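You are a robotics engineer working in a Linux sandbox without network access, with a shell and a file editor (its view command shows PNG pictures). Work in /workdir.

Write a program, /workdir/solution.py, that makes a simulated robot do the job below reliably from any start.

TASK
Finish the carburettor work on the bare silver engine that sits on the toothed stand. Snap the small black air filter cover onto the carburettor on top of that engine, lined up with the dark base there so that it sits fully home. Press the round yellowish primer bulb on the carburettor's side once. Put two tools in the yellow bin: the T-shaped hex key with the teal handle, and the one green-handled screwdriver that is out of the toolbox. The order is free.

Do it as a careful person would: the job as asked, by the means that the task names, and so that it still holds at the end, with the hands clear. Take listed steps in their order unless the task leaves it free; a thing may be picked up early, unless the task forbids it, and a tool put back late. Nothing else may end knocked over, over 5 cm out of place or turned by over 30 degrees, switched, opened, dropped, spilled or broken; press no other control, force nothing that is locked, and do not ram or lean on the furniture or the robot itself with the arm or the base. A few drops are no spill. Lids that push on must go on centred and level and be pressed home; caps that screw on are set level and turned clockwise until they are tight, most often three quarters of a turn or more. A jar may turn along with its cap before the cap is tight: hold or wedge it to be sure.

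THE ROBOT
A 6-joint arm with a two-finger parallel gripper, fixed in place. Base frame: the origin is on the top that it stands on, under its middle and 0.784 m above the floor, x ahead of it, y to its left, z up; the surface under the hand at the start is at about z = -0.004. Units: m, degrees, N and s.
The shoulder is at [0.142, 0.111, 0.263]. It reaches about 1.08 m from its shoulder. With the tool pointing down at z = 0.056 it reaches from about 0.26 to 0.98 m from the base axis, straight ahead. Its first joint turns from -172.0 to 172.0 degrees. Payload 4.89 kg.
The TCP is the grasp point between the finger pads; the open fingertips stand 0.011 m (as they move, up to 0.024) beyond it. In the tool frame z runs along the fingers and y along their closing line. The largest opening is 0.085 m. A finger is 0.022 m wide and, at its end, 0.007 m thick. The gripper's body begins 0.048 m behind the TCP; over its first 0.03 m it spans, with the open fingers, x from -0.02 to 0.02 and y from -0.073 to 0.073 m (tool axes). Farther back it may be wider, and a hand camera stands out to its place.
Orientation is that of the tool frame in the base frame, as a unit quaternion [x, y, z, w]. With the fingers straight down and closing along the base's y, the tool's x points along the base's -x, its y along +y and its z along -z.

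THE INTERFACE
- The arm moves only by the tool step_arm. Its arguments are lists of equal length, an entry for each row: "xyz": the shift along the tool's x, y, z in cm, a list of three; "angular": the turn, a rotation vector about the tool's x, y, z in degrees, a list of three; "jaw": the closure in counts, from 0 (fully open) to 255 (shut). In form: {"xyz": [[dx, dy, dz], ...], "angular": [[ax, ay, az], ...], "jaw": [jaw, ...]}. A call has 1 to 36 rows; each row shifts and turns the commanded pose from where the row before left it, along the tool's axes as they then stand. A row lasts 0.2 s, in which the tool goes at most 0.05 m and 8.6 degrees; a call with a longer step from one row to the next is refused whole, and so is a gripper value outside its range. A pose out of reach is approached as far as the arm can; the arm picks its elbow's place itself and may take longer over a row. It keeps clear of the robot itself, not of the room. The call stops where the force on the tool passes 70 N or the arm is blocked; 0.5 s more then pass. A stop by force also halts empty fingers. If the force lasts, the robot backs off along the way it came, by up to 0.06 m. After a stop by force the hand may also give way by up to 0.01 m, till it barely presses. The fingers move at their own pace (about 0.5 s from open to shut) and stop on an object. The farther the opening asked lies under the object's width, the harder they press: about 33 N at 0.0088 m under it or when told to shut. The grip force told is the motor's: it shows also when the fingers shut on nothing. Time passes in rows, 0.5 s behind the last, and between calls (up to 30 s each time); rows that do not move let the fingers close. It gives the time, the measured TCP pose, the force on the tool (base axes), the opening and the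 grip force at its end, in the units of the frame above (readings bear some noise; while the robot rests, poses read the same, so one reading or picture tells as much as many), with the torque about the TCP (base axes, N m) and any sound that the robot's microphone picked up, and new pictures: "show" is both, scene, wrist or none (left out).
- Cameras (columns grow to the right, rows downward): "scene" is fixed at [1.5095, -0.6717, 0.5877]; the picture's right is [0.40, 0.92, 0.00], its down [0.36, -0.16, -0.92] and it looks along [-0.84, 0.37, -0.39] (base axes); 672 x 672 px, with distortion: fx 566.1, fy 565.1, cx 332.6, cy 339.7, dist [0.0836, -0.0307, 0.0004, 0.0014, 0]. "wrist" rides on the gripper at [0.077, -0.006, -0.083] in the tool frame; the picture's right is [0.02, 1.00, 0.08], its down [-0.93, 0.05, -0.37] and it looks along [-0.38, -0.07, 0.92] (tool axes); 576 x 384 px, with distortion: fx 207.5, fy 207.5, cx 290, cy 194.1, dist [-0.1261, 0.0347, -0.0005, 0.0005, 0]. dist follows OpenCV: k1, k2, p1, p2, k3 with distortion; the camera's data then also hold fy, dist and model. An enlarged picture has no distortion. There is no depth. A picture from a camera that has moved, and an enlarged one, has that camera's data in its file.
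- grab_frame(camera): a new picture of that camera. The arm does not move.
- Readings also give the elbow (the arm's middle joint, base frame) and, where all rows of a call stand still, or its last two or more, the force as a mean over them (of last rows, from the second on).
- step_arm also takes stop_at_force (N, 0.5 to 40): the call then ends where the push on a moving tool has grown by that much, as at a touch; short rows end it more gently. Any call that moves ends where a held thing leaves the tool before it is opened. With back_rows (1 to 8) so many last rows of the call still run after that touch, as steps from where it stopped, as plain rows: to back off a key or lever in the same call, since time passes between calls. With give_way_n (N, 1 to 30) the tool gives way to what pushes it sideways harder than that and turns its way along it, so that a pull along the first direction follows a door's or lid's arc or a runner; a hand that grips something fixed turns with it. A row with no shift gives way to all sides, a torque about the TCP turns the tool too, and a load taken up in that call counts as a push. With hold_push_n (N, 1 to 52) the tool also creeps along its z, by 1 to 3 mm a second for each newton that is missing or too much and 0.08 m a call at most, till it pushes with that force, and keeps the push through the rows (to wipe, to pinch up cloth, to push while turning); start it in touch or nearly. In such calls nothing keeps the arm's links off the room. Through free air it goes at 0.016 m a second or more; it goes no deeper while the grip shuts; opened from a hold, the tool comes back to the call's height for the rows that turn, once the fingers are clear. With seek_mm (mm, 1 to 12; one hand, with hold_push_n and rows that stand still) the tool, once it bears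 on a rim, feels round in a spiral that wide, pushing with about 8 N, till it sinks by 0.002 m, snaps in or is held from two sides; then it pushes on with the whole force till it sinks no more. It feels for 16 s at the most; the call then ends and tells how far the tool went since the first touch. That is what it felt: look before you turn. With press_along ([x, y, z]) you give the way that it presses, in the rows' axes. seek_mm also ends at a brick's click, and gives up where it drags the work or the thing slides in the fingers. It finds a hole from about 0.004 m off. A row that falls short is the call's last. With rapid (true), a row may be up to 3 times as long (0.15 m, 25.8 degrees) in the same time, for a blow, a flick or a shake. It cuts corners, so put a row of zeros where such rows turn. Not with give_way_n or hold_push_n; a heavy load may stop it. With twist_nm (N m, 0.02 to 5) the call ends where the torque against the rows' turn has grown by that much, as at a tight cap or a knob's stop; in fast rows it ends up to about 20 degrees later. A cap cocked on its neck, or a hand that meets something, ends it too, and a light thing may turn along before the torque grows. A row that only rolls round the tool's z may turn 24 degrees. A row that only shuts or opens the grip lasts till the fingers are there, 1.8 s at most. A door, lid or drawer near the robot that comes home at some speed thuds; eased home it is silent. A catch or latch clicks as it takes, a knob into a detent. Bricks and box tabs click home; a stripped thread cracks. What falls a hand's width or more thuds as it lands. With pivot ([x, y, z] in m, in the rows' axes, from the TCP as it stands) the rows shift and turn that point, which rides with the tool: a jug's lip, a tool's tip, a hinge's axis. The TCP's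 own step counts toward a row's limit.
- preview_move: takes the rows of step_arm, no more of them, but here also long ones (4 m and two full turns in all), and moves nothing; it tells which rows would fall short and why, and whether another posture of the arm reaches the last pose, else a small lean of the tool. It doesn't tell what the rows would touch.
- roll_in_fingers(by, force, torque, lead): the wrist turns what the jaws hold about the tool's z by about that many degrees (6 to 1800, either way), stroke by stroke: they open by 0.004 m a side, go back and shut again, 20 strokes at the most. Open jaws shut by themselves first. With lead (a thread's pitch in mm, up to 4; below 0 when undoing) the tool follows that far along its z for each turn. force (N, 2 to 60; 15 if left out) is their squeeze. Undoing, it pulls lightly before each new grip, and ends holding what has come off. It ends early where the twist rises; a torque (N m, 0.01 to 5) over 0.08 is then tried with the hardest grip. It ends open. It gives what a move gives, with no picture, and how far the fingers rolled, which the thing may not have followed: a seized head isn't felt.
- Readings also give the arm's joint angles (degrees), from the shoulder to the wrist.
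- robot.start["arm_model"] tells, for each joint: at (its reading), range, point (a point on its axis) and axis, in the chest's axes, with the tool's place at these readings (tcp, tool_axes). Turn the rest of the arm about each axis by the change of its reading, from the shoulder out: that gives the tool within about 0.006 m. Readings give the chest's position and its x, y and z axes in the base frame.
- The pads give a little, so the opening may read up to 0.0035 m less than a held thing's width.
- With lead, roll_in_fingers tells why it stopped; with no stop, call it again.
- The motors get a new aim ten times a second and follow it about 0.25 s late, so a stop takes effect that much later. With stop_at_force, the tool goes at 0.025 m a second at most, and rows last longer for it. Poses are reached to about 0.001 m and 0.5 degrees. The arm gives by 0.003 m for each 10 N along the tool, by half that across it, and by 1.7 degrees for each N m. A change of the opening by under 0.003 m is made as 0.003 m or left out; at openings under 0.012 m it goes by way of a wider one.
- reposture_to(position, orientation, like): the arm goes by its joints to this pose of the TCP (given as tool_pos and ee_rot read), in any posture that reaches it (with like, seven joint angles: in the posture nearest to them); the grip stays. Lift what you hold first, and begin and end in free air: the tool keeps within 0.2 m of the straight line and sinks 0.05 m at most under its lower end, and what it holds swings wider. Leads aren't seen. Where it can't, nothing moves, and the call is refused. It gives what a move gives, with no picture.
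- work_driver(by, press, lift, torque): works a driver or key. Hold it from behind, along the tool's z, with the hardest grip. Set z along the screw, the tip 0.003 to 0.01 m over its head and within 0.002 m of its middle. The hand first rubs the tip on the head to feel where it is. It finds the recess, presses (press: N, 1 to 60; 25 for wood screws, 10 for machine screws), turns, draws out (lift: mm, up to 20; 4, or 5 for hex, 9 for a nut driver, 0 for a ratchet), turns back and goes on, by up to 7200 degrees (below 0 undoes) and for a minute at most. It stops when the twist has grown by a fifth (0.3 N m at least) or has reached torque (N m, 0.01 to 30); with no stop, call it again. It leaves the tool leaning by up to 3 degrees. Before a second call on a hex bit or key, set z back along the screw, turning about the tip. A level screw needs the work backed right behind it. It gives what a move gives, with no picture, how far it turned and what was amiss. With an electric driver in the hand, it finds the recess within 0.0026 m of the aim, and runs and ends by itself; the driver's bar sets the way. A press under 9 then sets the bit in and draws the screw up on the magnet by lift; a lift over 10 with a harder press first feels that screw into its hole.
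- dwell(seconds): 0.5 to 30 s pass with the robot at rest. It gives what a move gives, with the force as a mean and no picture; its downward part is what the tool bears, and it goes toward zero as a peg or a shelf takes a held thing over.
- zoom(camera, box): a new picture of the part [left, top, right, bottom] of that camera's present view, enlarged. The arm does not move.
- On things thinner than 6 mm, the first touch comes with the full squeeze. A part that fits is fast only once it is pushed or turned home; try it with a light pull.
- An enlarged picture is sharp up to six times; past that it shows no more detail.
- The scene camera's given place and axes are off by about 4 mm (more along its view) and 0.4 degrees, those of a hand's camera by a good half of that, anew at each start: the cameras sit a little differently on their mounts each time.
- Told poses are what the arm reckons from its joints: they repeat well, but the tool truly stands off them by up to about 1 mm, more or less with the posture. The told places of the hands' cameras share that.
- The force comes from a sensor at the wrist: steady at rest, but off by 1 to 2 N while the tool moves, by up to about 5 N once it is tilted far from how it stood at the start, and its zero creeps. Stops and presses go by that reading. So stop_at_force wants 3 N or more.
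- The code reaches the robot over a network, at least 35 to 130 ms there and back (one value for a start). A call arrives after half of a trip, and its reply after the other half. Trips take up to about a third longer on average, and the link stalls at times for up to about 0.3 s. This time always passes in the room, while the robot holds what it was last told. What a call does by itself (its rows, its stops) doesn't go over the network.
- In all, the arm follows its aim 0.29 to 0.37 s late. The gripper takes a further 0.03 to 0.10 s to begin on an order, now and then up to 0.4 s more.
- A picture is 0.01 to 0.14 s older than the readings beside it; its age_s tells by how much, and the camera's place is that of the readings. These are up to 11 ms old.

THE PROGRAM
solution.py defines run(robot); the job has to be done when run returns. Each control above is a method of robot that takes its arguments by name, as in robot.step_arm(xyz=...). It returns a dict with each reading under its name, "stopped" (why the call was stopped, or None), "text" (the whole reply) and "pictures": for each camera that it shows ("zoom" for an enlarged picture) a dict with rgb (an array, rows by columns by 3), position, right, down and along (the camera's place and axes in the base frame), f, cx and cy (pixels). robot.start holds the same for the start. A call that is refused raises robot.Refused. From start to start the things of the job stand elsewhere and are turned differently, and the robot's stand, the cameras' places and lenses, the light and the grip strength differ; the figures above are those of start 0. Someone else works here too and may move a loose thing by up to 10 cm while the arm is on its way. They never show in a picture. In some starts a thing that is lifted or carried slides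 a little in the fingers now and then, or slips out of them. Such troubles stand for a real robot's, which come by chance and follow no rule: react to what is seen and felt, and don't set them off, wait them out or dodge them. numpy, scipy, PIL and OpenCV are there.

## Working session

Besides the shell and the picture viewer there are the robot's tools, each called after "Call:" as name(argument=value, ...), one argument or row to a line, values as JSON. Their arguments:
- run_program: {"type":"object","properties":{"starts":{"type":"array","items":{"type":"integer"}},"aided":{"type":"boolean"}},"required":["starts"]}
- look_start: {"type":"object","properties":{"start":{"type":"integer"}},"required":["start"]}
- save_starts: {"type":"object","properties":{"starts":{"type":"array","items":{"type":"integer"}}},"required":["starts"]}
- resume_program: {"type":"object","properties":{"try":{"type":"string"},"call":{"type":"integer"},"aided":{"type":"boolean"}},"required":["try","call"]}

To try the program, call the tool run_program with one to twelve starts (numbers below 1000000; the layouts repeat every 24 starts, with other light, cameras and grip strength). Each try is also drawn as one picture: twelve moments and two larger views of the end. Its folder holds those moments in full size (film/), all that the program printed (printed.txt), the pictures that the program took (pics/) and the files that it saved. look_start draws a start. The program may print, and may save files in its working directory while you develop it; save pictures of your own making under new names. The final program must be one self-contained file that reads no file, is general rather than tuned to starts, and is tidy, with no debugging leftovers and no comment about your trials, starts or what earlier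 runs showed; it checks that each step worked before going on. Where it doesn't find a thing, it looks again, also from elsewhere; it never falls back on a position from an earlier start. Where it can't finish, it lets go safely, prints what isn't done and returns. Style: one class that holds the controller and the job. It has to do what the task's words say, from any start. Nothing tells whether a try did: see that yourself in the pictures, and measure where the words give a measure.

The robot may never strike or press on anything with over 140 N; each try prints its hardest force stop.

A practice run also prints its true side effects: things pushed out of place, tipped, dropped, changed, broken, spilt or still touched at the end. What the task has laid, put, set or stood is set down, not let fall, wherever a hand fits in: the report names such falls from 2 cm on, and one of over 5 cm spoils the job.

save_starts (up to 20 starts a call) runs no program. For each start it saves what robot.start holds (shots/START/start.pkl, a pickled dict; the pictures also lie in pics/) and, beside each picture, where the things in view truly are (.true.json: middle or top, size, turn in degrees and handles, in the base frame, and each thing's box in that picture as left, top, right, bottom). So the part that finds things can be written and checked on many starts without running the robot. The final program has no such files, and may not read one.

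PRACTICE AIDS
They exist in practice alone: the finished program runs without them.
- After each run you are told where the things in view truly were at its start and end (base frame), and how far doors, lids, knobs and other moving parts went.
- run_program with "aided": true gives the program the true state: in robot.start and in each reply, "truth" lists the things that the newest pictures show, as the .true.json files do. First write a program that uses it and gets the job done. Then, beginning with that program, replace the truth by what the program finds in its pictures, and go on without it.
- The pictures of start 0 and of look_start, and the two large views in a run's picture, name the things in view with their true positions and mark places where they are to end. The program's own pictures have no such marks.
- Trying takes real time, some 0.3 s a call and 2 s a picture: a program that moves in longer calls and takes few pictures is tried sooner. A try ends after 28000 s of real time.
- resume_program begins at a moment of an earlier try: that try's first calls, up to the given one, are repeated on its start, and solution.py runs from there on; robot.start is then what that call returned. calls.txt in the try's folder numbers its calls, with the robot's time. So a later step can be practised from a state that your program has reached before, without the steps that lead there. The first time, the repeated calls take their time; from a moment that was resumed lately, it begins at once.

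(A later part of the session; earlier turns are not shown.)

View /workdir/v/a.png

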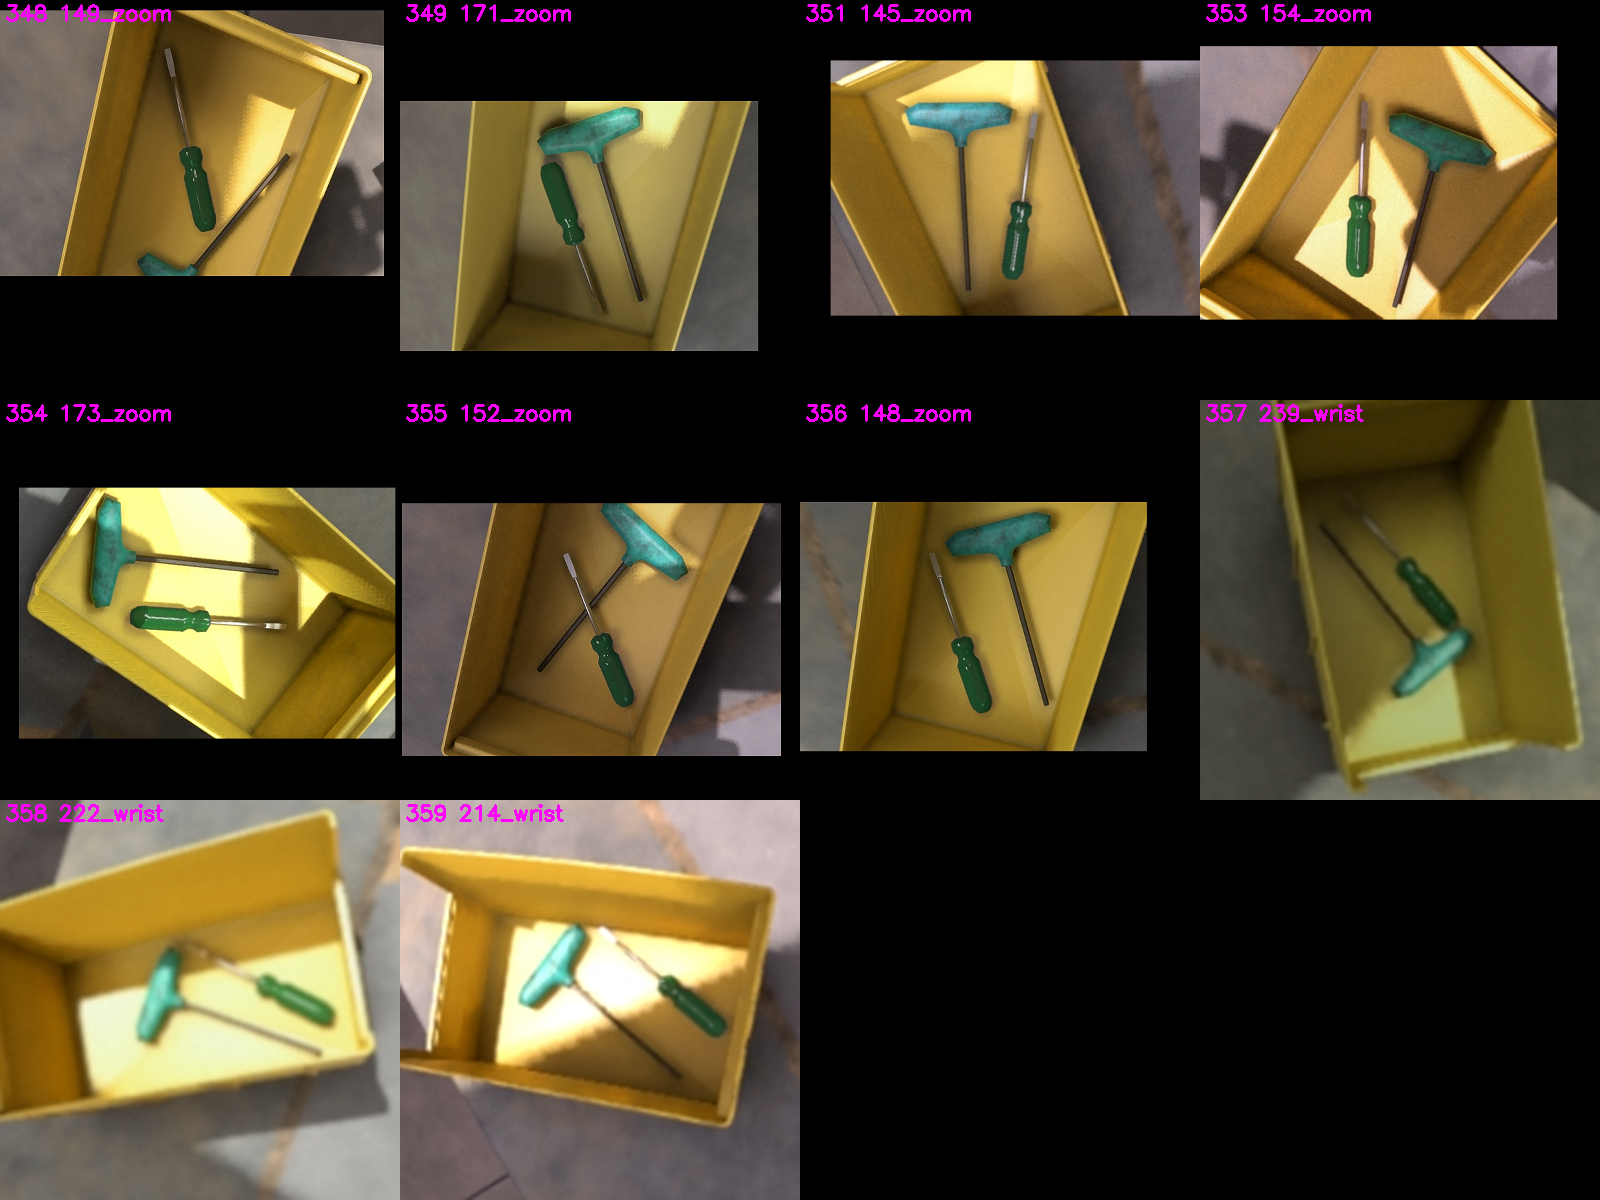

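Call:
run_program(
  starts=[360,361,362,363,364,365,366,367,368,369,370,371],
)

```text
start 360: the program ran to its end; ended at 352 s after 168 calls; force stops 0; side effects: none; picture: runs/078_start360/film.png
truly, at the start (base frame, m): carburettor middle [0.447, -0.259, 0.265], turned 48.0 degrees; primer bulb middle [0.465, -0.22, 0.262], slid to -0.0 (shut 0.0, open 0.006); four millimetre tee hex key middle [0.871, 0.029, 0.004], turned -132.0 degrees; parts bin middle [0.805, -0.599, 0.055], turned -68.0 degrees; short green screwdriver middle [0.485, -0.471, 0.004], turned -172.0 degrees; spark plug boot middle [0.644, 0.163, 0.149], turned 103.0 degrees; ignition lead middle [0.609, 0.137, 0.127]; spare engine spark plug middle [0.646, 0.169, 0.128], turned 103.0 degrees; throttle lever middle [0.432, -0.221, 0.262], turned to -0.0 degrees (shut 0.0, open 60.0); right carburettor screw middle [0.44, -0.23, 0.262], turned 48.0 degrees; second engine cover middle [0.619, 0.224, 0.103], turned 103.0 degrees; left carburettor screw middle [0.447, -0.259, 0.262], turned 48.0 degrees; intake block middle [0.444, -0.244, 0.237], turned 48.0 degrees
truly, at the end (base frame, m): carburettor middle [0.446, -0.26, 0.265], turned 48.0 degrees; primer bulb middle [0.464, -0.221, 0.262], slid to -0.0 (shut 0.0, open 0.006); four millimetre tee hex key middle [0.778, -0.628, 0.008], turned 1.0 degrees; parts bin middle [0.805, -0.599, 0.055], turned -68.0 degrees; short green screwdriver middle [0.751, -0.62, 0.015], turned -130.0 degrees; air filter cover middle [0.447, -0.266, 0.299], turned -133.0 degrees; choke lever middle [0.472, -0.287, 0.274], turned to 0.0 degrees (shut 0.0, open 40.0); throttle lever middle [0.431, -0.222, 0.262],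 turned to -0.0 degrees (shut 0.0, open 60.0); intake block middle [0.443, -0.244, 0.237], turned 48.0 degrees; starter cup middle [0.466, -0.275, 0.197], turned to 0.0 degrees (shut 0.0, open 360.0); bare engine middle [0.452, -0.266, 0.201], turned 49.0 degrees; stop switch wire middle [0.363, -0.313, 0.207]; spark plug middle [0.395, -0.193, 0.185], turned 49.0 degrees; sprocket engine stand middle [0.453, -0.251, 0.066], turned 83.0 degrees
truly, parts that move: primer bulb slides from 0 (shut) to 6 (open) mm: -0 at the start, -0 to 6 on the way, -0 at the end; throttle lever turns from 0 (shut) to 60 (open) degrees: -0 at the start, -0 to -0 on the way, -0 at the end; choke lever turns from 0 (shut) to 40 (open) degrees: 0 at the start, 0 to 0 on the way, 0 at the end; starter cup turns from 0 (shut) to 360 (open) degrees: 0 at the start, 0 to 0 on the way, 0 at the end

start 361: the program ran to its end; ended at 691 s after 345 calls; force stops 0; side effects: none; picture: runs/078_start361/film.png
truly, at the start (base frame, m): carburettor middle [0.466, -0.179, 0.261], turned 61.0 degrees; primer bulb middle [0.475, -0.137, 0.257], slid to -0.0 (shut 0.0, open 0.006); four millimetre tee hex key middle [0.791, 0.133, 0.0], turned -75.0 degrees; parts bin middle [0.781, -0.439, 0.058], turned -133.0 degrees; short green screwdriver middle [0.853, -0.211, -0.001], turned -3.0 degrees; throttle lever middle [0.443, -0.145, 0.257], turned to -0.0 degrees (shut 0.0, open 60.0); right carburettor screw middle [0.453, -0.152, 0.257], turned 61.0 degrees; left carburettor screw middle [0.466, -0.179, 0.257], turned 61.0 degrees; intake block middle [0.46, -0.165, 0.232], turned 61.0 degrees; choke lever middle [0.497, -0.199, 0.27], turned to 0.0 degrees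 (shut 0.0, open 40.0); spark plug middle [0.401, -0.126, 0.181], turned 61.0 degrees; bare engine middle [0.473, -0.185, 0.196], turned 61.0 degrees; starter cup middle [0.488, -0.19, 0.193], turned to 0.0 degrees (shut 0.0, open 360.0); stop switch wire middle [0.396, -0.251, 0.203]; sprocket engine stand middle [0.47, -0.17, 0.061], turned 96.0 degrees; ignition lead middle [0.535, 0.243, 0.122]
truly, at the end (base frame, m): carburettor middle [0.466, -0.181, 0.261], turned 61.0 degrees; primer bulb middle [0.475, -0.139, 0.257], slid to -0.0 (shut 0.0, open 0.006); four millimetre tee hex key middle [0.792, -0.439, 0.004], turned -13.0 degrees; parts bin middle [0.781, -0.439, 0.058], turned -133.0 degrees; air filter cover middle [0.468, -0.187, 0.295], turned -118.0 degrees; choke lever middle [0.497, -0.202, 0.27], turned to 0.0 degrees (shut 0.0, open 40.0); intake block middle [0.46, -0.166, 0.232], turned 61.0 degrees; starter cup middle [0.488, -0.19, 0.193], turned to 0.0 degrees (shut 0.0, open 360.0); bare engine middle [0.473, -0.185, 0.196], turned 62.0 degrees; stop switch wire middle [0.396, -0.251, 0.203]; sprocket engine stand middle [0.47, -0.17, 0.061], turned 96.0 degrees
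truly, parts that move: primer bulb slides from 0 (shut) to 6 (open) mm: -0 at the start, -0 to 6 on the way, -0 at the end; throttle lever turns from 0 (shut) to 60 (open) degrees: -0 at the start, -0 to -0 on the way, -0 at the end; choke lever turns from 0 (shut) to 40 (open) degrees: 0 at the start, 0 to 0 on the way, 0 at the end; starter cup turns from 0 (shut) to 360 (open) degrees: 0 at the start, 0 to 0 on the way, 0 at the end
Trying again: the air filter cover slipped out of the fingers.
Trying again: the air filter cover slipped out of the fingers.
Trying again: the air filter cover slipped out of the fingers.
Trying again: the air filter cover slipped out of the fingers.
Trying again: the air filter cover slipped out of the fingers.

start 362: the program ran to its end; ended at 397 s after 222 calls; force stops 0; side effects: none; picture: runs/078_start362/film.png
truly, at the start (base frame, m): carburettor middle [0.517, -0.13, 0.269], turned 62.0 degrees; primer bulb middle [0.525, -0.088, 0.266], slid to -0.0 (shut 0.0, open 0.006); four millimetre tee hex key middle [0.759, 0.103, 0.008], turned -86.0 degrees; parts bin middle [0.879, -0.537, 0.061], turned 31.0 degrees; short green screwdriver middle [0.971, -0.234, 0.008], turned -105.0 degrees; right carburettor screw middle [0.503, -0.103, 0.266], turned 62.0 degrees; throttle lever middle [0.493, -0.097, 0.266], turned to -0.0 degrees (shut 0.0, open 60.0); left carburettor screw middle [0.516, -0.13, 0.266], turned 62.0 degrees; choke lever middle [0.548, -0.15, 0.278], turned to 0.0 degrees (shut 0.0, open 40.0); intake block middle [0.51, -0.116, 0.241], turned 62.0 degrees; stop switch wire middle [0.447, -0.202, 0.211]; spark plug middle [0.451, -0.077, 0.189], turned 62.0 degrees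; bare engine middle [0.523, -0.136, 0.205], turned 62.0 degrees; starter cup middle [0.538, -0.141, 0.201], turned to 0.0 degrees (shut 0.0, open 360.0); sprocket engine stand middle [0.52, -0.121, 0.07], turned 97.0 degrees
truly, at the end (base frame, m): carburettor middle [0.515, -0.131, 0.269], turned 61.0 degrees; primer bulb middle [0.524, -0.089, 0.266], slid to -0.0 (shut 0.0, open 0.006); four millimetre tee hex key middle [0.889, -0.559, 0.012], turned -88.0 degrees; parts bin middle [0.88, -0.538, 0.061], turned 31.0 degrees; short green screwdriver middle [0.916, -0.576, 0.012], turned -108.0 degrees; air filter cover middle [0.517, -0.137, 0.303], turned -119.0 degrees; choke lever middle [0.546, -0.152, 0.278], turned to 0.0 degrees (shut 0.0, open 40.0); throttle lever middle [0.492, -0.097, 0.266], turned to -0.0 degrees (shut 0.0, open 60.0); intake block middle [0.509, -0.117, 0.241], turned 62.0 degrees; starter cup middle [0.538, -0.141, 0.201], turned to 0.0 degrees (shut 0.0, open 360.0); bare engine middle [0.523, -0.136, 0.205], turned 62.0 degrees; stop switch wire middle [0.447, -0.203, 0.211]; spark plug middle [0.451, -0.078, 0.189], turned 62.0 degrees; sprocket engine stand middle [0.52, -0.121, 0.07], turned 97.0 degrees
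truly, parts that move: primer bulb slides from 0 (shut) to 6 (open) mm: -0 at the start, -0 to 6 on the way, -0 at the end; throttle lever turns from 0 (shut) to 60 (open) degrees: -0 at the start, -0 to -0 on the way, -0 at the end; choke lever turns from 0 (shut) to 40 (open) degrees: 0 at the start, 0 to 0 on the way, 0 at the end; starter cup turns from 0 (shut) to 360 (open) degrees: 0 at the start, 0 to 0 on the way, 0 at the end

start 363: the program ran to its end; ended at 321 s after 165 calls; force stops 0; side effects: none; picture: runs/078_start363/film.png
truly, at the start (base frame, m): carburettor middle [0.79, -0.301, 0.261], turned -84.0 degrees; primer bulb middle [0.807, -0.34, 0.257], slid to -0.0 (shut 0.0, open 0.006); four millimetre tee hex key middle [0.758, -0.713, 0.0], turned -72.0 degrees; parts bin middle [0.291, -0.274, 0.052], turned 63.0 degrees; short green screwdriver middle [0.503, -0.487, -0.001], turned 157.0 degrees; choke lever middle [0.753, -0.302, 0.27], turned to 0.0 degrees (shut 0.0, open 40.0)
truly, at the end (base frame, m): carburettor middle [0.792, -0.3, 0.261], turned -85.0 degrees; primer bulb middle [0.808, -0.339, 0.257], slid to -0.0 (shut 0.0, open 0.006); four millimetre tee hex key middle [0.321, -0.265, 0.004], turned 3.0 degrees; parts bin middle [0.291, -0.274, 0.052], turned 63.0 degrees; short green screwdriver middle [0.313, -0.322, 0.003], turned -177.0 degrees; air filter cover middle [0.787, -0.296, 0.295], turned 96.0 degrees; choke lever middle [0.755, -0.3, 0.27], turned to 0.0 degrees (shut 0.0, open 40.0); right carburettor screw middle [0.817, -0.315, 0.257], turned -84.0 degrees; throttle lever middle [0.83, -0.314, 0.257], turned to -0.0 degrees (shut 0.0, open 60.0); intake block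 middle [0.805, -0.308, 0.232], turned -84.0 degrees; starter cup middle [0.766, -0.304, 0.193], turned to -0.0 degrees (shut 0.0, open 360.0); bare engine middle [0.782, -0.3, 0.196], turned -83.0 degrees; stop switch wire middle [0.807, -0.202, 0.203]; spark plug middle [0.875, -0.307, 0.181], turned -83.0 degrees; sprocket engine stand middle [0.793, -0.311, 0.061], turned -49.0 degrees
truly, parts that move: primer bulb slides from 0 (shut) to 6 (open) mm: -0 at the start, -0 to 6 on the way, -0 at the end; choke lever turns from 0 (shut) to 40 (open) degrees: 0 at the start, 0 to 0 on the way, 0 at the end; starter cup turns from 0 (shut) to 360 (open) degrees: 0 at the start, 0 to 0 on the way, -0 at the end; throttle lever turns from 0 (shut) to 60 (open) degrees: -0 at the start, -0 to -0 on the way, -0 at the end; teal pliers handle turns from 0 (shut) to 32 (open) degrees: -0 at the start, -0 to -0 on the way, -0 at the end; red pliers handle turns from 0 (shut) to 32 (open) degrees: 0 at the start, 0 to 0 on the way, 0 at the end

start 364: the program ran to its end; ended at 579 s after 282 calls; force stops 0; side effects: none; picture: runs/078_start364/film.png
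truly, at the start (base frame, m): carburettor middle [0.459, -0.17, 0.261], turned 60.0 degrees; primer bulb middle [0.469, -0.128, 0.258], slid to -0.0 (shut 0.0, open 0.006); four millimetre tee hex key middle [0.788, 0.2, 0.001], turned 92.0 degrees; parts bin middle [0.79, -0.562, 0.054], turned -6.0 degrees; short green screwdriver middle [0.798, -0.35, 0.0], turned -114.0 degrees; throttle lever middle [0.436, -0.135, 0.258], turned to -0.0 degrees (shut 0.0, open 60.0); right carburettor screw middle [0.446, -0.143, 0.258], turned 60.0 degrees; left carburettor screw middle [0.459, -0.169, 0.258], turned 60.0 degrees; intake block middle [0.453, -0.156, 0.233], turned 60.0 degrees; choke lever middle [0.49, -0.191, 0.271], turned to 0.0 degrees (shut 0.0, open 40.0); spark plug middle [0.395, -0.115, 0.182], turned 60.0 degrees; starter cup middle [0.48, -0.182, 0.194], turned to 0.0 degrees (shut 0.0, open 360.0); bare engine middle [0.466, -0.176, 0.197], turned 60.0 degrees; ignition lead middle [0.539, 0.251, 0.123]; spark plug boot middle [0.569, 0.283, 0.145], turned 115.0 degrees; spare engine spark plug middle [0.569, 0.289, 0.125], turned 115.0 degrees
truly, at the end (base frame, m): carburettor middle [0.457, -0.171, 0.261], turned 60.0 degrees; primer bulb middle [0.467, -0.129, 0.258], slid to -0.0 (shut 0.0, open 0.006); parts bin middle [0.79, -0.562, 0.054], turned -6.0 degrees; air filter cover middle [0.459, -0.177, 0.296], turned -121.0 degrees; choke lever middle [0.488, -0.192, 0.271], turned to 0.0 degrees (shut 0.0, open 40.0); intake block middle [0.451, -0.156, 0.233], turned 61.0 degrees; starter cup middle [0.48, -0.181, 0.194], turned to -0.0 degrees (shut 0.0, open 360.0); bare engine middle [0.465, -0.175, 0.197], turned 61.0 degrees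; stop switch wire middle [0.388, -0.241, 0.204]; sprocket engine stand middle [0.463, -0.16, 0.062], turned 95.0 degrees
truly, parts that move: primer bulb slides from 0 (shut) to 6 (open) mm: -0 at the start, -0 to 6 on the way, -0 at the end; throttle lever turns from 0 (shut) to 60 (open) degrees: -0 at the start, -0 to -0 on the way, -0 at the end; choke lever turns from 0 (shut) to 40 (open) degrees: 0 at the start, 0 to 0 on the way, 0 at the end; starter cup turns from 0 (shut) to 360 (open) degrees: 0 at the start, 0 to 0 on the way, -0 at the end; red pliers handle turns from 0 (shut) to 32 (open) degrees: 0 at the start, 0 to 0 on the way, 0 at the end; toolbox handle turns from 0 (shut) to 95 (open) degrees: 0 at the start, 0 to 0 on the way, 0 at the end
Trying again: the air filter cover slipped out of the fingers.

start 365: the program ran to its end; ended at 317 s after 157 calls; force stops 0; side effects: none; picture: runs/078_start365/film.png
truly, at the start (base frame, m): carburettor middle [0.693, -0.217, 0.26], turned -85.0 degrees; primer bulb middle [0.708, -0.257, 0.257], slid to -0.0 (shut 0.0, open 0.006); four millimetre tee hex key middle [0.595, -0.734, 0.0], turned -103.0 degrees; parts bin middle [0.297, -0.375, 0.058], turned -170.0 degrees; short green screwdriver middle [0.531, -0.314, -0.001], turned -108.0 degrees; choke lever middle [0.655, -0.217, 0.269], turned to 0.0 degrees (shut 0.0, open 40.0); stop switch wire middle [0.712, -0.119, 0.203]; left carburettor screw middle [0.693, -0.217, 0.257], turned -85.0 degrees; throttle lever middle [0.731, -0.233, 0.257], turned to -0.0 degrees (shut 0.0, open 60.0); intake block middle [0.706, -0.225, 0.232], turned -85.0 degrees; starter cup middle [0.668, -0.22, 0.193],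 turned to 0.0 degrees (shut 0.0, open 360.0); bare engine middle [0.684, -0.216, 0.196], turned -85.0 degrees; spark plug boot middle [0.711, 0.286, 0.152], turned -108.0 degrees
truly, at the end (base frame, m): carburettor middle [0.693, -0.217, 0.26], turned -85.0 degrees; primer bulb middle [0.709, -0.256, 0.257], slid to -0.0 (shut 0.0, open 0.006); four millimetre tee hex key middle [0.311, -0.379, 0.004], turned -50.0 degrees; parts bin middle [0.297, -0.375, 0.058], turned -170.0 degrees; short green screwdriver middle [0.276, -0.417, 0.003], turned 130.0 degrees; air filter cover middle [0.688, -0.213, 0.294], turned 94.0 degrees; choke lever middle [0.656, -0.217, 0.269], turned to 0.0 degrees (shut 0.0, open 40.0); throttle lever middle [0.731, -0.232, 0.257], turned to -0.0 degrees (shut 0.0, open 60.0); intake block middle [0.706, -0.225, 0.232], turned -85.0 degrees; starter cup middle [0.668, -0.22, 0.193], turned to -0.0 degrees (shut 0.0, open 360.0); bare engine middle [0.684, -0.216, 0.196], turned -85.0 degrees; stop switch wire middle [0.712, -0.119, 0.203]; spark plug middle [0.776, -0.226, 0.181], turned -85.0 degrees; sprocket engine stand middle [0.695, -0.227, 0.061], turned -50.0 degrees
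truly, parts that move: primer bulb slides from 0 (shut) to 6 (open) mm: -0 at the start, -0 to 6 on the way, -0 at the end; choke lever turns from 0 (shut) to 40 (open) degrees: 0 at the start, 0 to 0 on the way, 0 at the end; throttle lever turns from 0 (shut) to 60 (open) degrees: -0 at the start, -0 to -0 on the way, -0 at the end; starter cup turns from 0 (shut) to 360 (open) degrees: 0 at the start, 0 to 0 on the way, -0 at the end

start 366: the program ran to its end; ended at 351 s after 162 calls; force stops 0; side effects: none; picture: runs/078_start366/film.png
truly, at the start (base frame, m): carburettor middle [0.437, -0.269, 0.26], turned 50.0 degrees; primer bulb middle [0.453, -0.229, 0.257], slid to -0.0 (shut 0.0, open 0.006); four millimetre tee hex key middle [0.814, 0.095, 0.0], turned -120.0 degrees; parts bin middle [0.835, -0.582, 0.057], turned -142.0 degrees; short green screwdriver middle [0.487, -0.48, -0.001], turned 89.0 degrees; stop switch wire middle [0.354, -0.325, 0.203]; choke lever middle [0.463, -0.295, 0.269], turned to 0.0 degrees (shut 0.0, open 40.0); red engine cover screw middle [0.107, -0.582, 0.125], turned 27.0 degrees; spark plug boot middle [0.071, -0.614, 0.152], turned 27.0 degrees; right carburettor screw middle [0.429, -0.24, 0.257], turned 50.0 degrees; engine cover middle [0.114, -0.58, 0.093], turned 27.0 degrees; throttle lever middle [0.421, -0.231, 0.257], turned to -0.0 degrees (shut 0.0, open 60.0); intake block middle [0.433, -0.254, 0.232], turned 50.0 degrees; ignition lead middle [0.034, -0.588, 0.133]; bare engine middle [0.442, -0.276, 0.196], turned 50.0 degrees; red stop wire middle [0.029, -0.571, 0.117]
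truly, at the end (base frame, m): carburettor middle [0.437, -0.27, 0.26], turned 50.0 degrees; primer bulb middle [0.454, -0.231, 0.257], slid to -0.0 (shut 0.0, open 0.006); four millimetre tee hex key middle [0.842, -0.555, 0.004], turned -18.0 degrees; parts bin middle [0.835, -0.582, 0.057], turned -142.0 degrees; air filter cover middle [0.438, -0.276, 0.294], turned -132.0 degrees; choke lever middle [0.464, -0.296, 0.269], turned to 0.0 degrees (shut 0.0, open 40.0); intake block middle [0.433, -0.254, 0.232], turned 50.0 degrees; starter cup middle [0.456, -0.284, 0.193], turned to 0.0 degrees (shut 0.0, open 360.0); bare engine middle [0.442, -0.276, 0.196], turned 50.0 degrees; stop switch wire middle [0.354, -0.325, 0.203]; sprocket engine stand middle [0.443, -0.26, 0.061], turned 85.0 degrees
truly, parts that move: primer bulb slides from 0 (shut) to 6 (open) mm: -0 at the start, -0 to 6 on the way, -0 at the end; choke lever turns from 0 (shut) to 40 (open) degrees: 0 at the start, 0 to 0 on the way, 0 at the end; throttle lever turns from 0 (shut) to 60 (open) degrees: -0 at the start, -0 to -0 on the way, -0 at the end; starter cup turns from 0 (shut) to 360 (open) degrees: 0 at the start, 0 to 0 on the way, 0 at the end; red pliers handle turns from 0 (shut) to 32 (open) degrees: 0 at the start, 0 to 0 on the way, 0 at the end

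start 367: the program ran to its end; ended at 381 s after 179 calls; force stops 0; side effects: none; picture: runs/078_start367/film.png
truly, at the start (base frame, m): carburettor middle [0.472, -0.214, 0.266], turned 56.0 degrees; primer bulb middle [0.484, -0.173, 0.262], slid to -0.0 (shut 0.0, open 0.006); four millimetre tee hex key middle [0.665, 0.074, 0.005], turned -136.0 degrees; parts bin middle [0.734, -0.668, 0.062], turned -159.0 degrees; short green screwdriver middle [0.867, -0.185, 0.004], turned 21.0 degrees; right carburettor screw middle [0.461, -0.186, 0.262], turned 56.0 degrees; throttle lever middle [0.452, -0.178, 0.262], turned to -0.0 degrees (shut 0.0, open 60.0); left carburettor screw middle [0.472, -0.214, 0.262], turned 56.0 degrees; choke lever middle [0.501, -0.238, 0.275], turned to 0.0 degrees (shut 0.0, open 40.0); intake block middle [0.467, -0.199, 0.237], turned 56.0 degrees; stop switch wire middle [0.395, -0.278, 0.208]; spark plug middle [0.412, -0.154, 0.186], turned 56.0 degrees; bare engine middle [0.478, -0.22, 0.201], turned 56.0 degrees; starter cup middle [0.492, -0.228, 0.198], turned to 0.0 degrees (shut 0.0, open 360.0); sprocket engine stand middle [0.477, -0.205, 0.066], turned 91.0 degrees
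truly, at the end (base frame, m): carburettor middle [0.471, -0.215, 0.266], turned 56.0 degrees; primer bulb middle [0.483, -0.175, 0.262], slid to -0.0 (shut 0.0, open 0.006); four millimetre tee hex key middle [0.739, -0.642, 0.009], turned -49.0 degrees; parts bin middle [0.734, -0.668, 0.062], turned -159.0 degrees; air filter cover middle [0.472, -0.221, 0.3], turned -125.0 degrees; choke lever middle [0.5, -0.239, 0.275], turned to 0.0 degrees (shut 0.0, open 40.0); right carburettor screw middle [0.46, -0.187, 0.262], turned 56.0 degrees; throttle lever middle [0.451, -0.179, 0.262], turned to -0.0 degrees (shut 0.0, open 60.0); intake block middle [0.466, -0.2, 0.237], turned 56.0 degrees; left socket screw middle [0.447, -0.209, 0.231], turned 56.0 degrees; starter cup middle [0.492, -0.227, 0.198], turned to -0.0 degrees (shut 0.0, open 360.0); bare engine middle [0.477, -0.22, 0.201], turned 56.0 degrees; stop switch wire middle [0.395, -0.279, 0.208]; spark plug middle [0.411, -0.155, 0.186], turned 56.0 degrees; sprocket engine stand middle [0.477, -0.205, 0.066], turned 91.0 degrees
truly, parts that move: primer bulb slides from 0 (shut) to 6 (open) mm: -0 at the start, -0 to 6 on the way, -0 at the end; throttle lever turns from 0 (shut) to 60 (open) degrees: -0 at the start, -0 to -0 on the way, -0 at the end; choke lever turns from 0 (shut) to 40 (open) degrees: 0 at the start, 0 to 0 on the way, 0 at the end; starter cup turns from 0 (shut) to 360 (open) degrees: 0 at the start, 0 to 0 on the way, -0 at the end

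start 368: the program ran to its end; ended at 323 s after 157 calls; force stops 0; side effects: none; picture: runs/078_start368/film.png
truly, at the start (base frame, m): carburettor middle [0.647, -0.116, 0.261], turned -83.0 degrees; primer bulb middle [0.664, -0.154, 0.257], slid to -0.0 (shut 0.0, open 0.006); four millimetre tee hex key middle [0.691, -0.665, 0.0], turned 143.0 degrees; parts bin middle [0.28, -0.241, 0.059], turned -6.0 degrees; short green screwdriver middle [0.475, -0.441, 0.0], turned -12.0 degrees; choke lever middle [0.609, -0.117, 0.27], turned to 0.0 degrees (shut 0.0, open 40.0); throttle lever middle [0.685, -0.129, 0.257], turned to -0.0 degrees (shut 0.0, open 60.0); intake block middle [0.66, -0.123, 0.232], turned -83.0 degrees; starter cup middle [0.622, -0.119, 0.193], turned to 0.0 degrees (shut 0.0, open 360.0); bare engine middle [0.638, -0.115, 0.196], turned -83.0 degrees
truly, at the end (base frame, m): carburettor middle [0.648, -0.115, 0.261], turned -83.0 degrees; primer bulb middle [0.665, -0.154, 0.257], slid to -0.0 (shut 0.0, open 0.006); parts bin middle [0.28, -0.241, 0.059], turned -6.0 degrees; short green screwdriver middle [0.247, -0.207, 0.004], turned -126.0 degrees; air filter cover middle [0.643, -0.111, 0.295], turned 96.0 degrees; choke lever middle [0.611, -0.117, 0.27], turned to 0.0 degrees (shut 0.0, open 40.0); throttle lever middle [0.687, -0.129, 0.257], turned to -0.0 degrees (shut 0.0, open 60.0); intake block middle [0.661, -0.122, 0.232], turned -83.0 degrees; starter cup middle [0.623, -0.119, 0.193], turned to 0.0 degrees (shut 0.0, open 360.0); bare engine middle [0.638, -0.115, 0.196], turned -83.0 degrees; stop switch wire middle [0.661, -0.016, 0.203]; spark plug middle [0.731, -0.12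, 0.181], turned -83.0 degrees; sprocket engine stand middle [0.649, -0.125, 0.061], turned -48.0 degrees
truly, parts that move: primer bulb slides from 0 (shut) to 6 (open) mm: -0 at the start, -0 to 6 on the way, -0 at the end; choke lever turns from 0 (shut) to 40 (open) degrees: 0 at the start, 0 to 0 on the way, 0 at the end; throttle lever turns from 0 (shut) to 60 (open) degrees: -0 at the start, -0 to -0 on the way, -0 at the end; starter cup turns from 0 (shut) to 360 (open) degrees: 0 at the start, 0 to 0 on the way, 0 at the end

start 369: the program ran to its end; ended at 365 s after 160 calls; force stops 0; side effects: none; picture: runs/078_start369/film.png
truly, at the start (base frame, m): carburettor middle [0.52, -0.189, 0.266], turned 57.0 degrees; primer bulb middle [0.531, -0.149, 0.263], slid to -0.0 (shut 0.0, open 0.006); four millimetre tee hex key middle [0.791, 0.285, 0.005], turned 177.0 degrees; parts bin middle [0.819, -0.438, 0.055], turned 159.0 degrees; short green screwdriver middle [0.875, -0.051, 0.005], turned -68.0 degrees; choke lever middle [0.549, -0.212, 0.275], turned to 0.0 degrees (shut 0.0, open 40.0); left carburettor screw middle [0.519, -0.189, 0.263], turned 57.0 degrees; right carburettor screw middle [0.509, -0.162, 0.263], turned 57.0 degrees; throttle lever middle [0.499, -0.154, 0.263], turned to -0.0 degrees (shut 0.0, open 60.0); intake block middle [0.514, -0.175, 0.238], turned 57.0 degrees; stop switch wire middle [0.444, -0.255, 0.209]; starter cup middle [0.541, -0.202, 0.199], turned to 0.0 degrees (shut 0.0, open 360.0); bare engine middle [0.526, -0.196, 0.202], turned 57.0 degrees; spark plug middle [0.459, -0.131, 0.187], turned 57.0 degrees; sprocket engine stand middle [0.524, -0.18, 0.067],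 turned 92.0 degrees; air filter cover middle [0.383, -0.348, 0.01], turned 92.0 degrees
truly, at the end (base frame, m): carburettor middle [0.52, -0.191, 0.266], turned 57.0 degrees; primer bulb middle [0.532, -0.15, 0.263], slid to -0.0 (shut 0.0, open 0.006); four millimetre tee hex key middle [0.823, -0.464, 0.006], turned -91.0 degrees; parts bin middle [0.819, -0.438, 0.055], turned 159.0 degrees; short green screwdriver middle [0.818, -0.448, 0.011], turned 19.0 degrees; air filter cover middle [0.521, -0.197, 0.3], turned -123.0 degrees; choke lever middle [0.549, -0.214, 0.275], turned to 0.0 degrees (shut 0.0, open 40.0); right carburettor screw middle [0.508, -0.162, 0.263], turned 57.0 degrees; throttle lever middle [0.499, -0.155, 0.263], turned to -0.0 degrees (shut 0.0, open 60.0); intake block middle [0.514, -0.176, 0.238], turned 57.0 degrees; starter cup middle [0.54, -0.202, 0.199], turned to -0.0 degrees (shut 0.0, open 360.0); bare engine middle [0.526, -0.196, 0.202], turned 57.0 degrees; stop switch wire middle [0.444, -0.256, 0.209]; spark plug middle [0.458, -0.132, 0.187], turned 57.0 degrees; sprocket engine stand middle [0.524, -0.18, 0.067], turned 92.0 degrees
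truly, parts that move: primer bulb slides from 0 (shut) to 6 (open) mm: -0 at the start, -0 to 6 on the way, -0 at the end; choke lever turns from 0 (shut) to 40 (open) degrees: 0 at the start, 0 to 0 on the way, 0 at the end; throttle lever turns from 0 (shut) to 60 (open) degrees: -0 at the start, -0 to -0 on the way, -0 at the end; starter cup turns from 0 (shut) to 360 (open) degrees: 0 at the start, 0 to 0 on the way, -0 at the end

start 370: the program ran to its end; ended at 365 s after 170 calls; force stops 0; side effects: none; picture: runs/078_start370/film.png
truly, at the start (base frame, m): carburettor middle [0.419, -0.61, 0.268], turned -122.0 degrees; primer bulb middle [0.408, -0.651, 0.264], slid to -0.0 (shut 0.0, open 0.006); four millimetre tee hex key middle [0.174, -1.061, 0.007], turned -55.0 degrees; parts bin middle [0.068, -0.503, 0.057], turned -7.0 degrees; short green screwdriver middle [0.183, -0.482, 0.007], turned -99.0 degrees; choke lever middle [0.389, -0.588, 0.277], turned to 0.0 degrees (shut 0.0, open 40.0); left carburettor screw middle [0.419, -0.61, 0.265], turned -122.0 degrees; right carburettor screw middle [0.431, -0.638, 0.265], turned -122.0 degrees; starter cup middle [0.398, -0.598, 0.2], turned to 0.0 degrees (shut 0.0, open 360.0); intake block middle [0.425, -0.624, 0.239], turned -122.0 degrees; throttle lever middle [0.441, -0.645, 0.264], turned to -0.0 degrees (shut 0.0, open 60.0); stop switch wire middle [0.493, -0.542, 0.21]; bare engine middle [0.412, -0.604, 0.204], turned -122.0 degrees; sprocket engine stand middle [0.414, -0.619, 0.068], turned -87.0 degrees; spark plug middle [0.481, -0.667, 0.188], turned -122.0 degrees
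truly, at the end (base frame, m): carburettor middle [0.42, -0.61, 0.268], turned -123.0 degrees; primer bulb middle [0.409, -0.651, 0.264], slid to -0.0 (shut 0.0, open 0.006); four millimetre tee hex key middle [0.052, -0.464, 0.011], turned 112.0 degrees; parts bin middle [0.065, -0.503, 0.057], turned -7.0 degrees; short green screwdriver middle [0.06, -0.558, 0.01], turned 34.0 degrees; air filter cover middle [0.419, -0.604, 0.302], turned 55.0 degrees; choke lever middle [0.391, -0.588, 0.277], turned to 0.0 degrees (shut 0.0, open 40.0); throttle lever middle [0.442, -0.646, 0.264], turned to -0.0 degrees (shut 0.0, open 60.0); intake block middle [0.425, -0.624, 0.239], turned -122.0 degrees; starter cup middle [0.398, -0.598, 0.2], turned to -0.0 degrees (shut 0.0, open 360.0); bare engine middle [0.413, -0.604, 0.204], turned -122.0 degrees; stop switch wire middle [0.493, -0.542, 0.21]; spark plug middle [0.481, -0.667, 0.188], turned -122.0 degrees; sprocket engine stand middle [0.415, -0.619, 0.068], turned -87.0 degrees
truly, parts that move: primer bulb slides from 0 (shut) to 6 (open) mm: -0 at the start, -0 to 5.7 on the way, -0 at the end; choke lever turns from 0 (shut) to 40 (open) degrees: 0 at the start, 0 to 0 on the way, 0 at the end; starter cup turns from 0 (shut) to 360 (open) degrees: 0 at the start, 0 to 0 on the way, -0 at the end; throttle lever turns from 0 (shut) to 60 (open) degrees: -0 at the start, -0 to -0 on the way, -0 at the end

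start 371: the program ran to its end; ended at 420 s after 230 calls; force stops 0; side effects: none; picture: runs/078_start371/film.png
truly, at the start (base frame, m): carburettor middle [0.522, -0.199, 0.261], turned 58.0 degrees; primer bulb middle [0.533, -0.158, 0.258], slid to -0.0 (shut 0.0, open 0.006); four millimetre tee hex key middle [0.813, 0.165, 0.0], turned 179.0 degrees; parts bin middle [0.889, -0.508, 0.049], turned -23.0 degrees; short green screwdriver middle [0.914, -0.257, 0.0], turned 31.0 degrees; stop switch wire middle [0.448, -0.267, 0.204]; red engine cover screw middle [0.241, -0.556, 0.126], turned 35.0 degrees; throttle lever middle [0.5, -0.164, 0.258], turned to -0.0 degrees (shut 0.0, open 60.0); spark plug boot middle [0.21, -0.594, 0.152], turned 35.0 degrees; intake block middle [0.516, -0.184, 0.233], turned 58.0 degrees; engine cover middle [0.248, -0.554, 0.094], turned 35.0 degrees; ignition lead middle [0.17, -0.573, 0.134]; bare engine middle [0.529, -0.205, 0.197], turned 58.0 degrees; red stop wire middle [0.163, -0.557, 0.118]; starter cup middle [0.543, -0.211, 0.194], turned to 0.0 degrees (shut 0.0, open 360.0); spark plug middle [0.46, -0.142, 0.182], turned 58.0 degrees
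truly, at the end (base frame, m): carburettor middle [0.521, -0.199, 0.261], turned 58.0 degrees; primer bulb middle [0.532, -0.158, 0.258], slid to -0.0 (shut 0.0, open 0.006); four millimetre tee hex key middle [0.884, -0.491, 0.004], turned 98.0 degrees; parts bin middle [0.894, -0.504, 0.049], turned -22.0 degrees; air filter cover middle [0.522, -0.206, 0.295], turned -123.0 degrees; choke lever middle [0.551, -0.222, 0.27], turned to 0.0 degrees (shut 0.0, open 40.0); throttle lever middle [0.499, -0.164, 0.258], turned to -0.0 degrees (shut 0.0, open 60.0); intake block middle [0.516, -0.185, 0.233], turned 59.0 degrees; starter cup middle [0.543, -0.211, 0.194], turned to 0.0 degrees (shut 0.0, open 360.0); bare engine middle [0.528, -0.205, 0.197], turned 59.0 degrees; stop switch wire middle [0.448, -0.267, 0.204]; spark plug middle [0.459, -0.143, 0.182], turned 59.0 degrees; sprocket engine stand middle [0.527, -0.19, 0.062], turned 93.0 degrees
truly, parts that move: primer bulb slides from 0 (shut) to 6 (open) mm: -0 at the start, -0 to 6 on the way, -0 at the end; throttle lever turns from 0 (shut) to 60 (open) degrees: -0 at the start, -0 to -0 on the way, -0 at the end; starter cup turns from 0 (shut) to 360 (open) degrees: 0 at the start, 0 to 0 on the way, 0 at the end; choke lever turns from 0 (shut) to 40 (open) degrees: 0 at the start, 0 to 0 on the way, 0 at the end; red pliers handle turns from 0 (shut) to 32 (open) degrees: 0 at the start, 0 to 0 on the way, 0 at the end
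```

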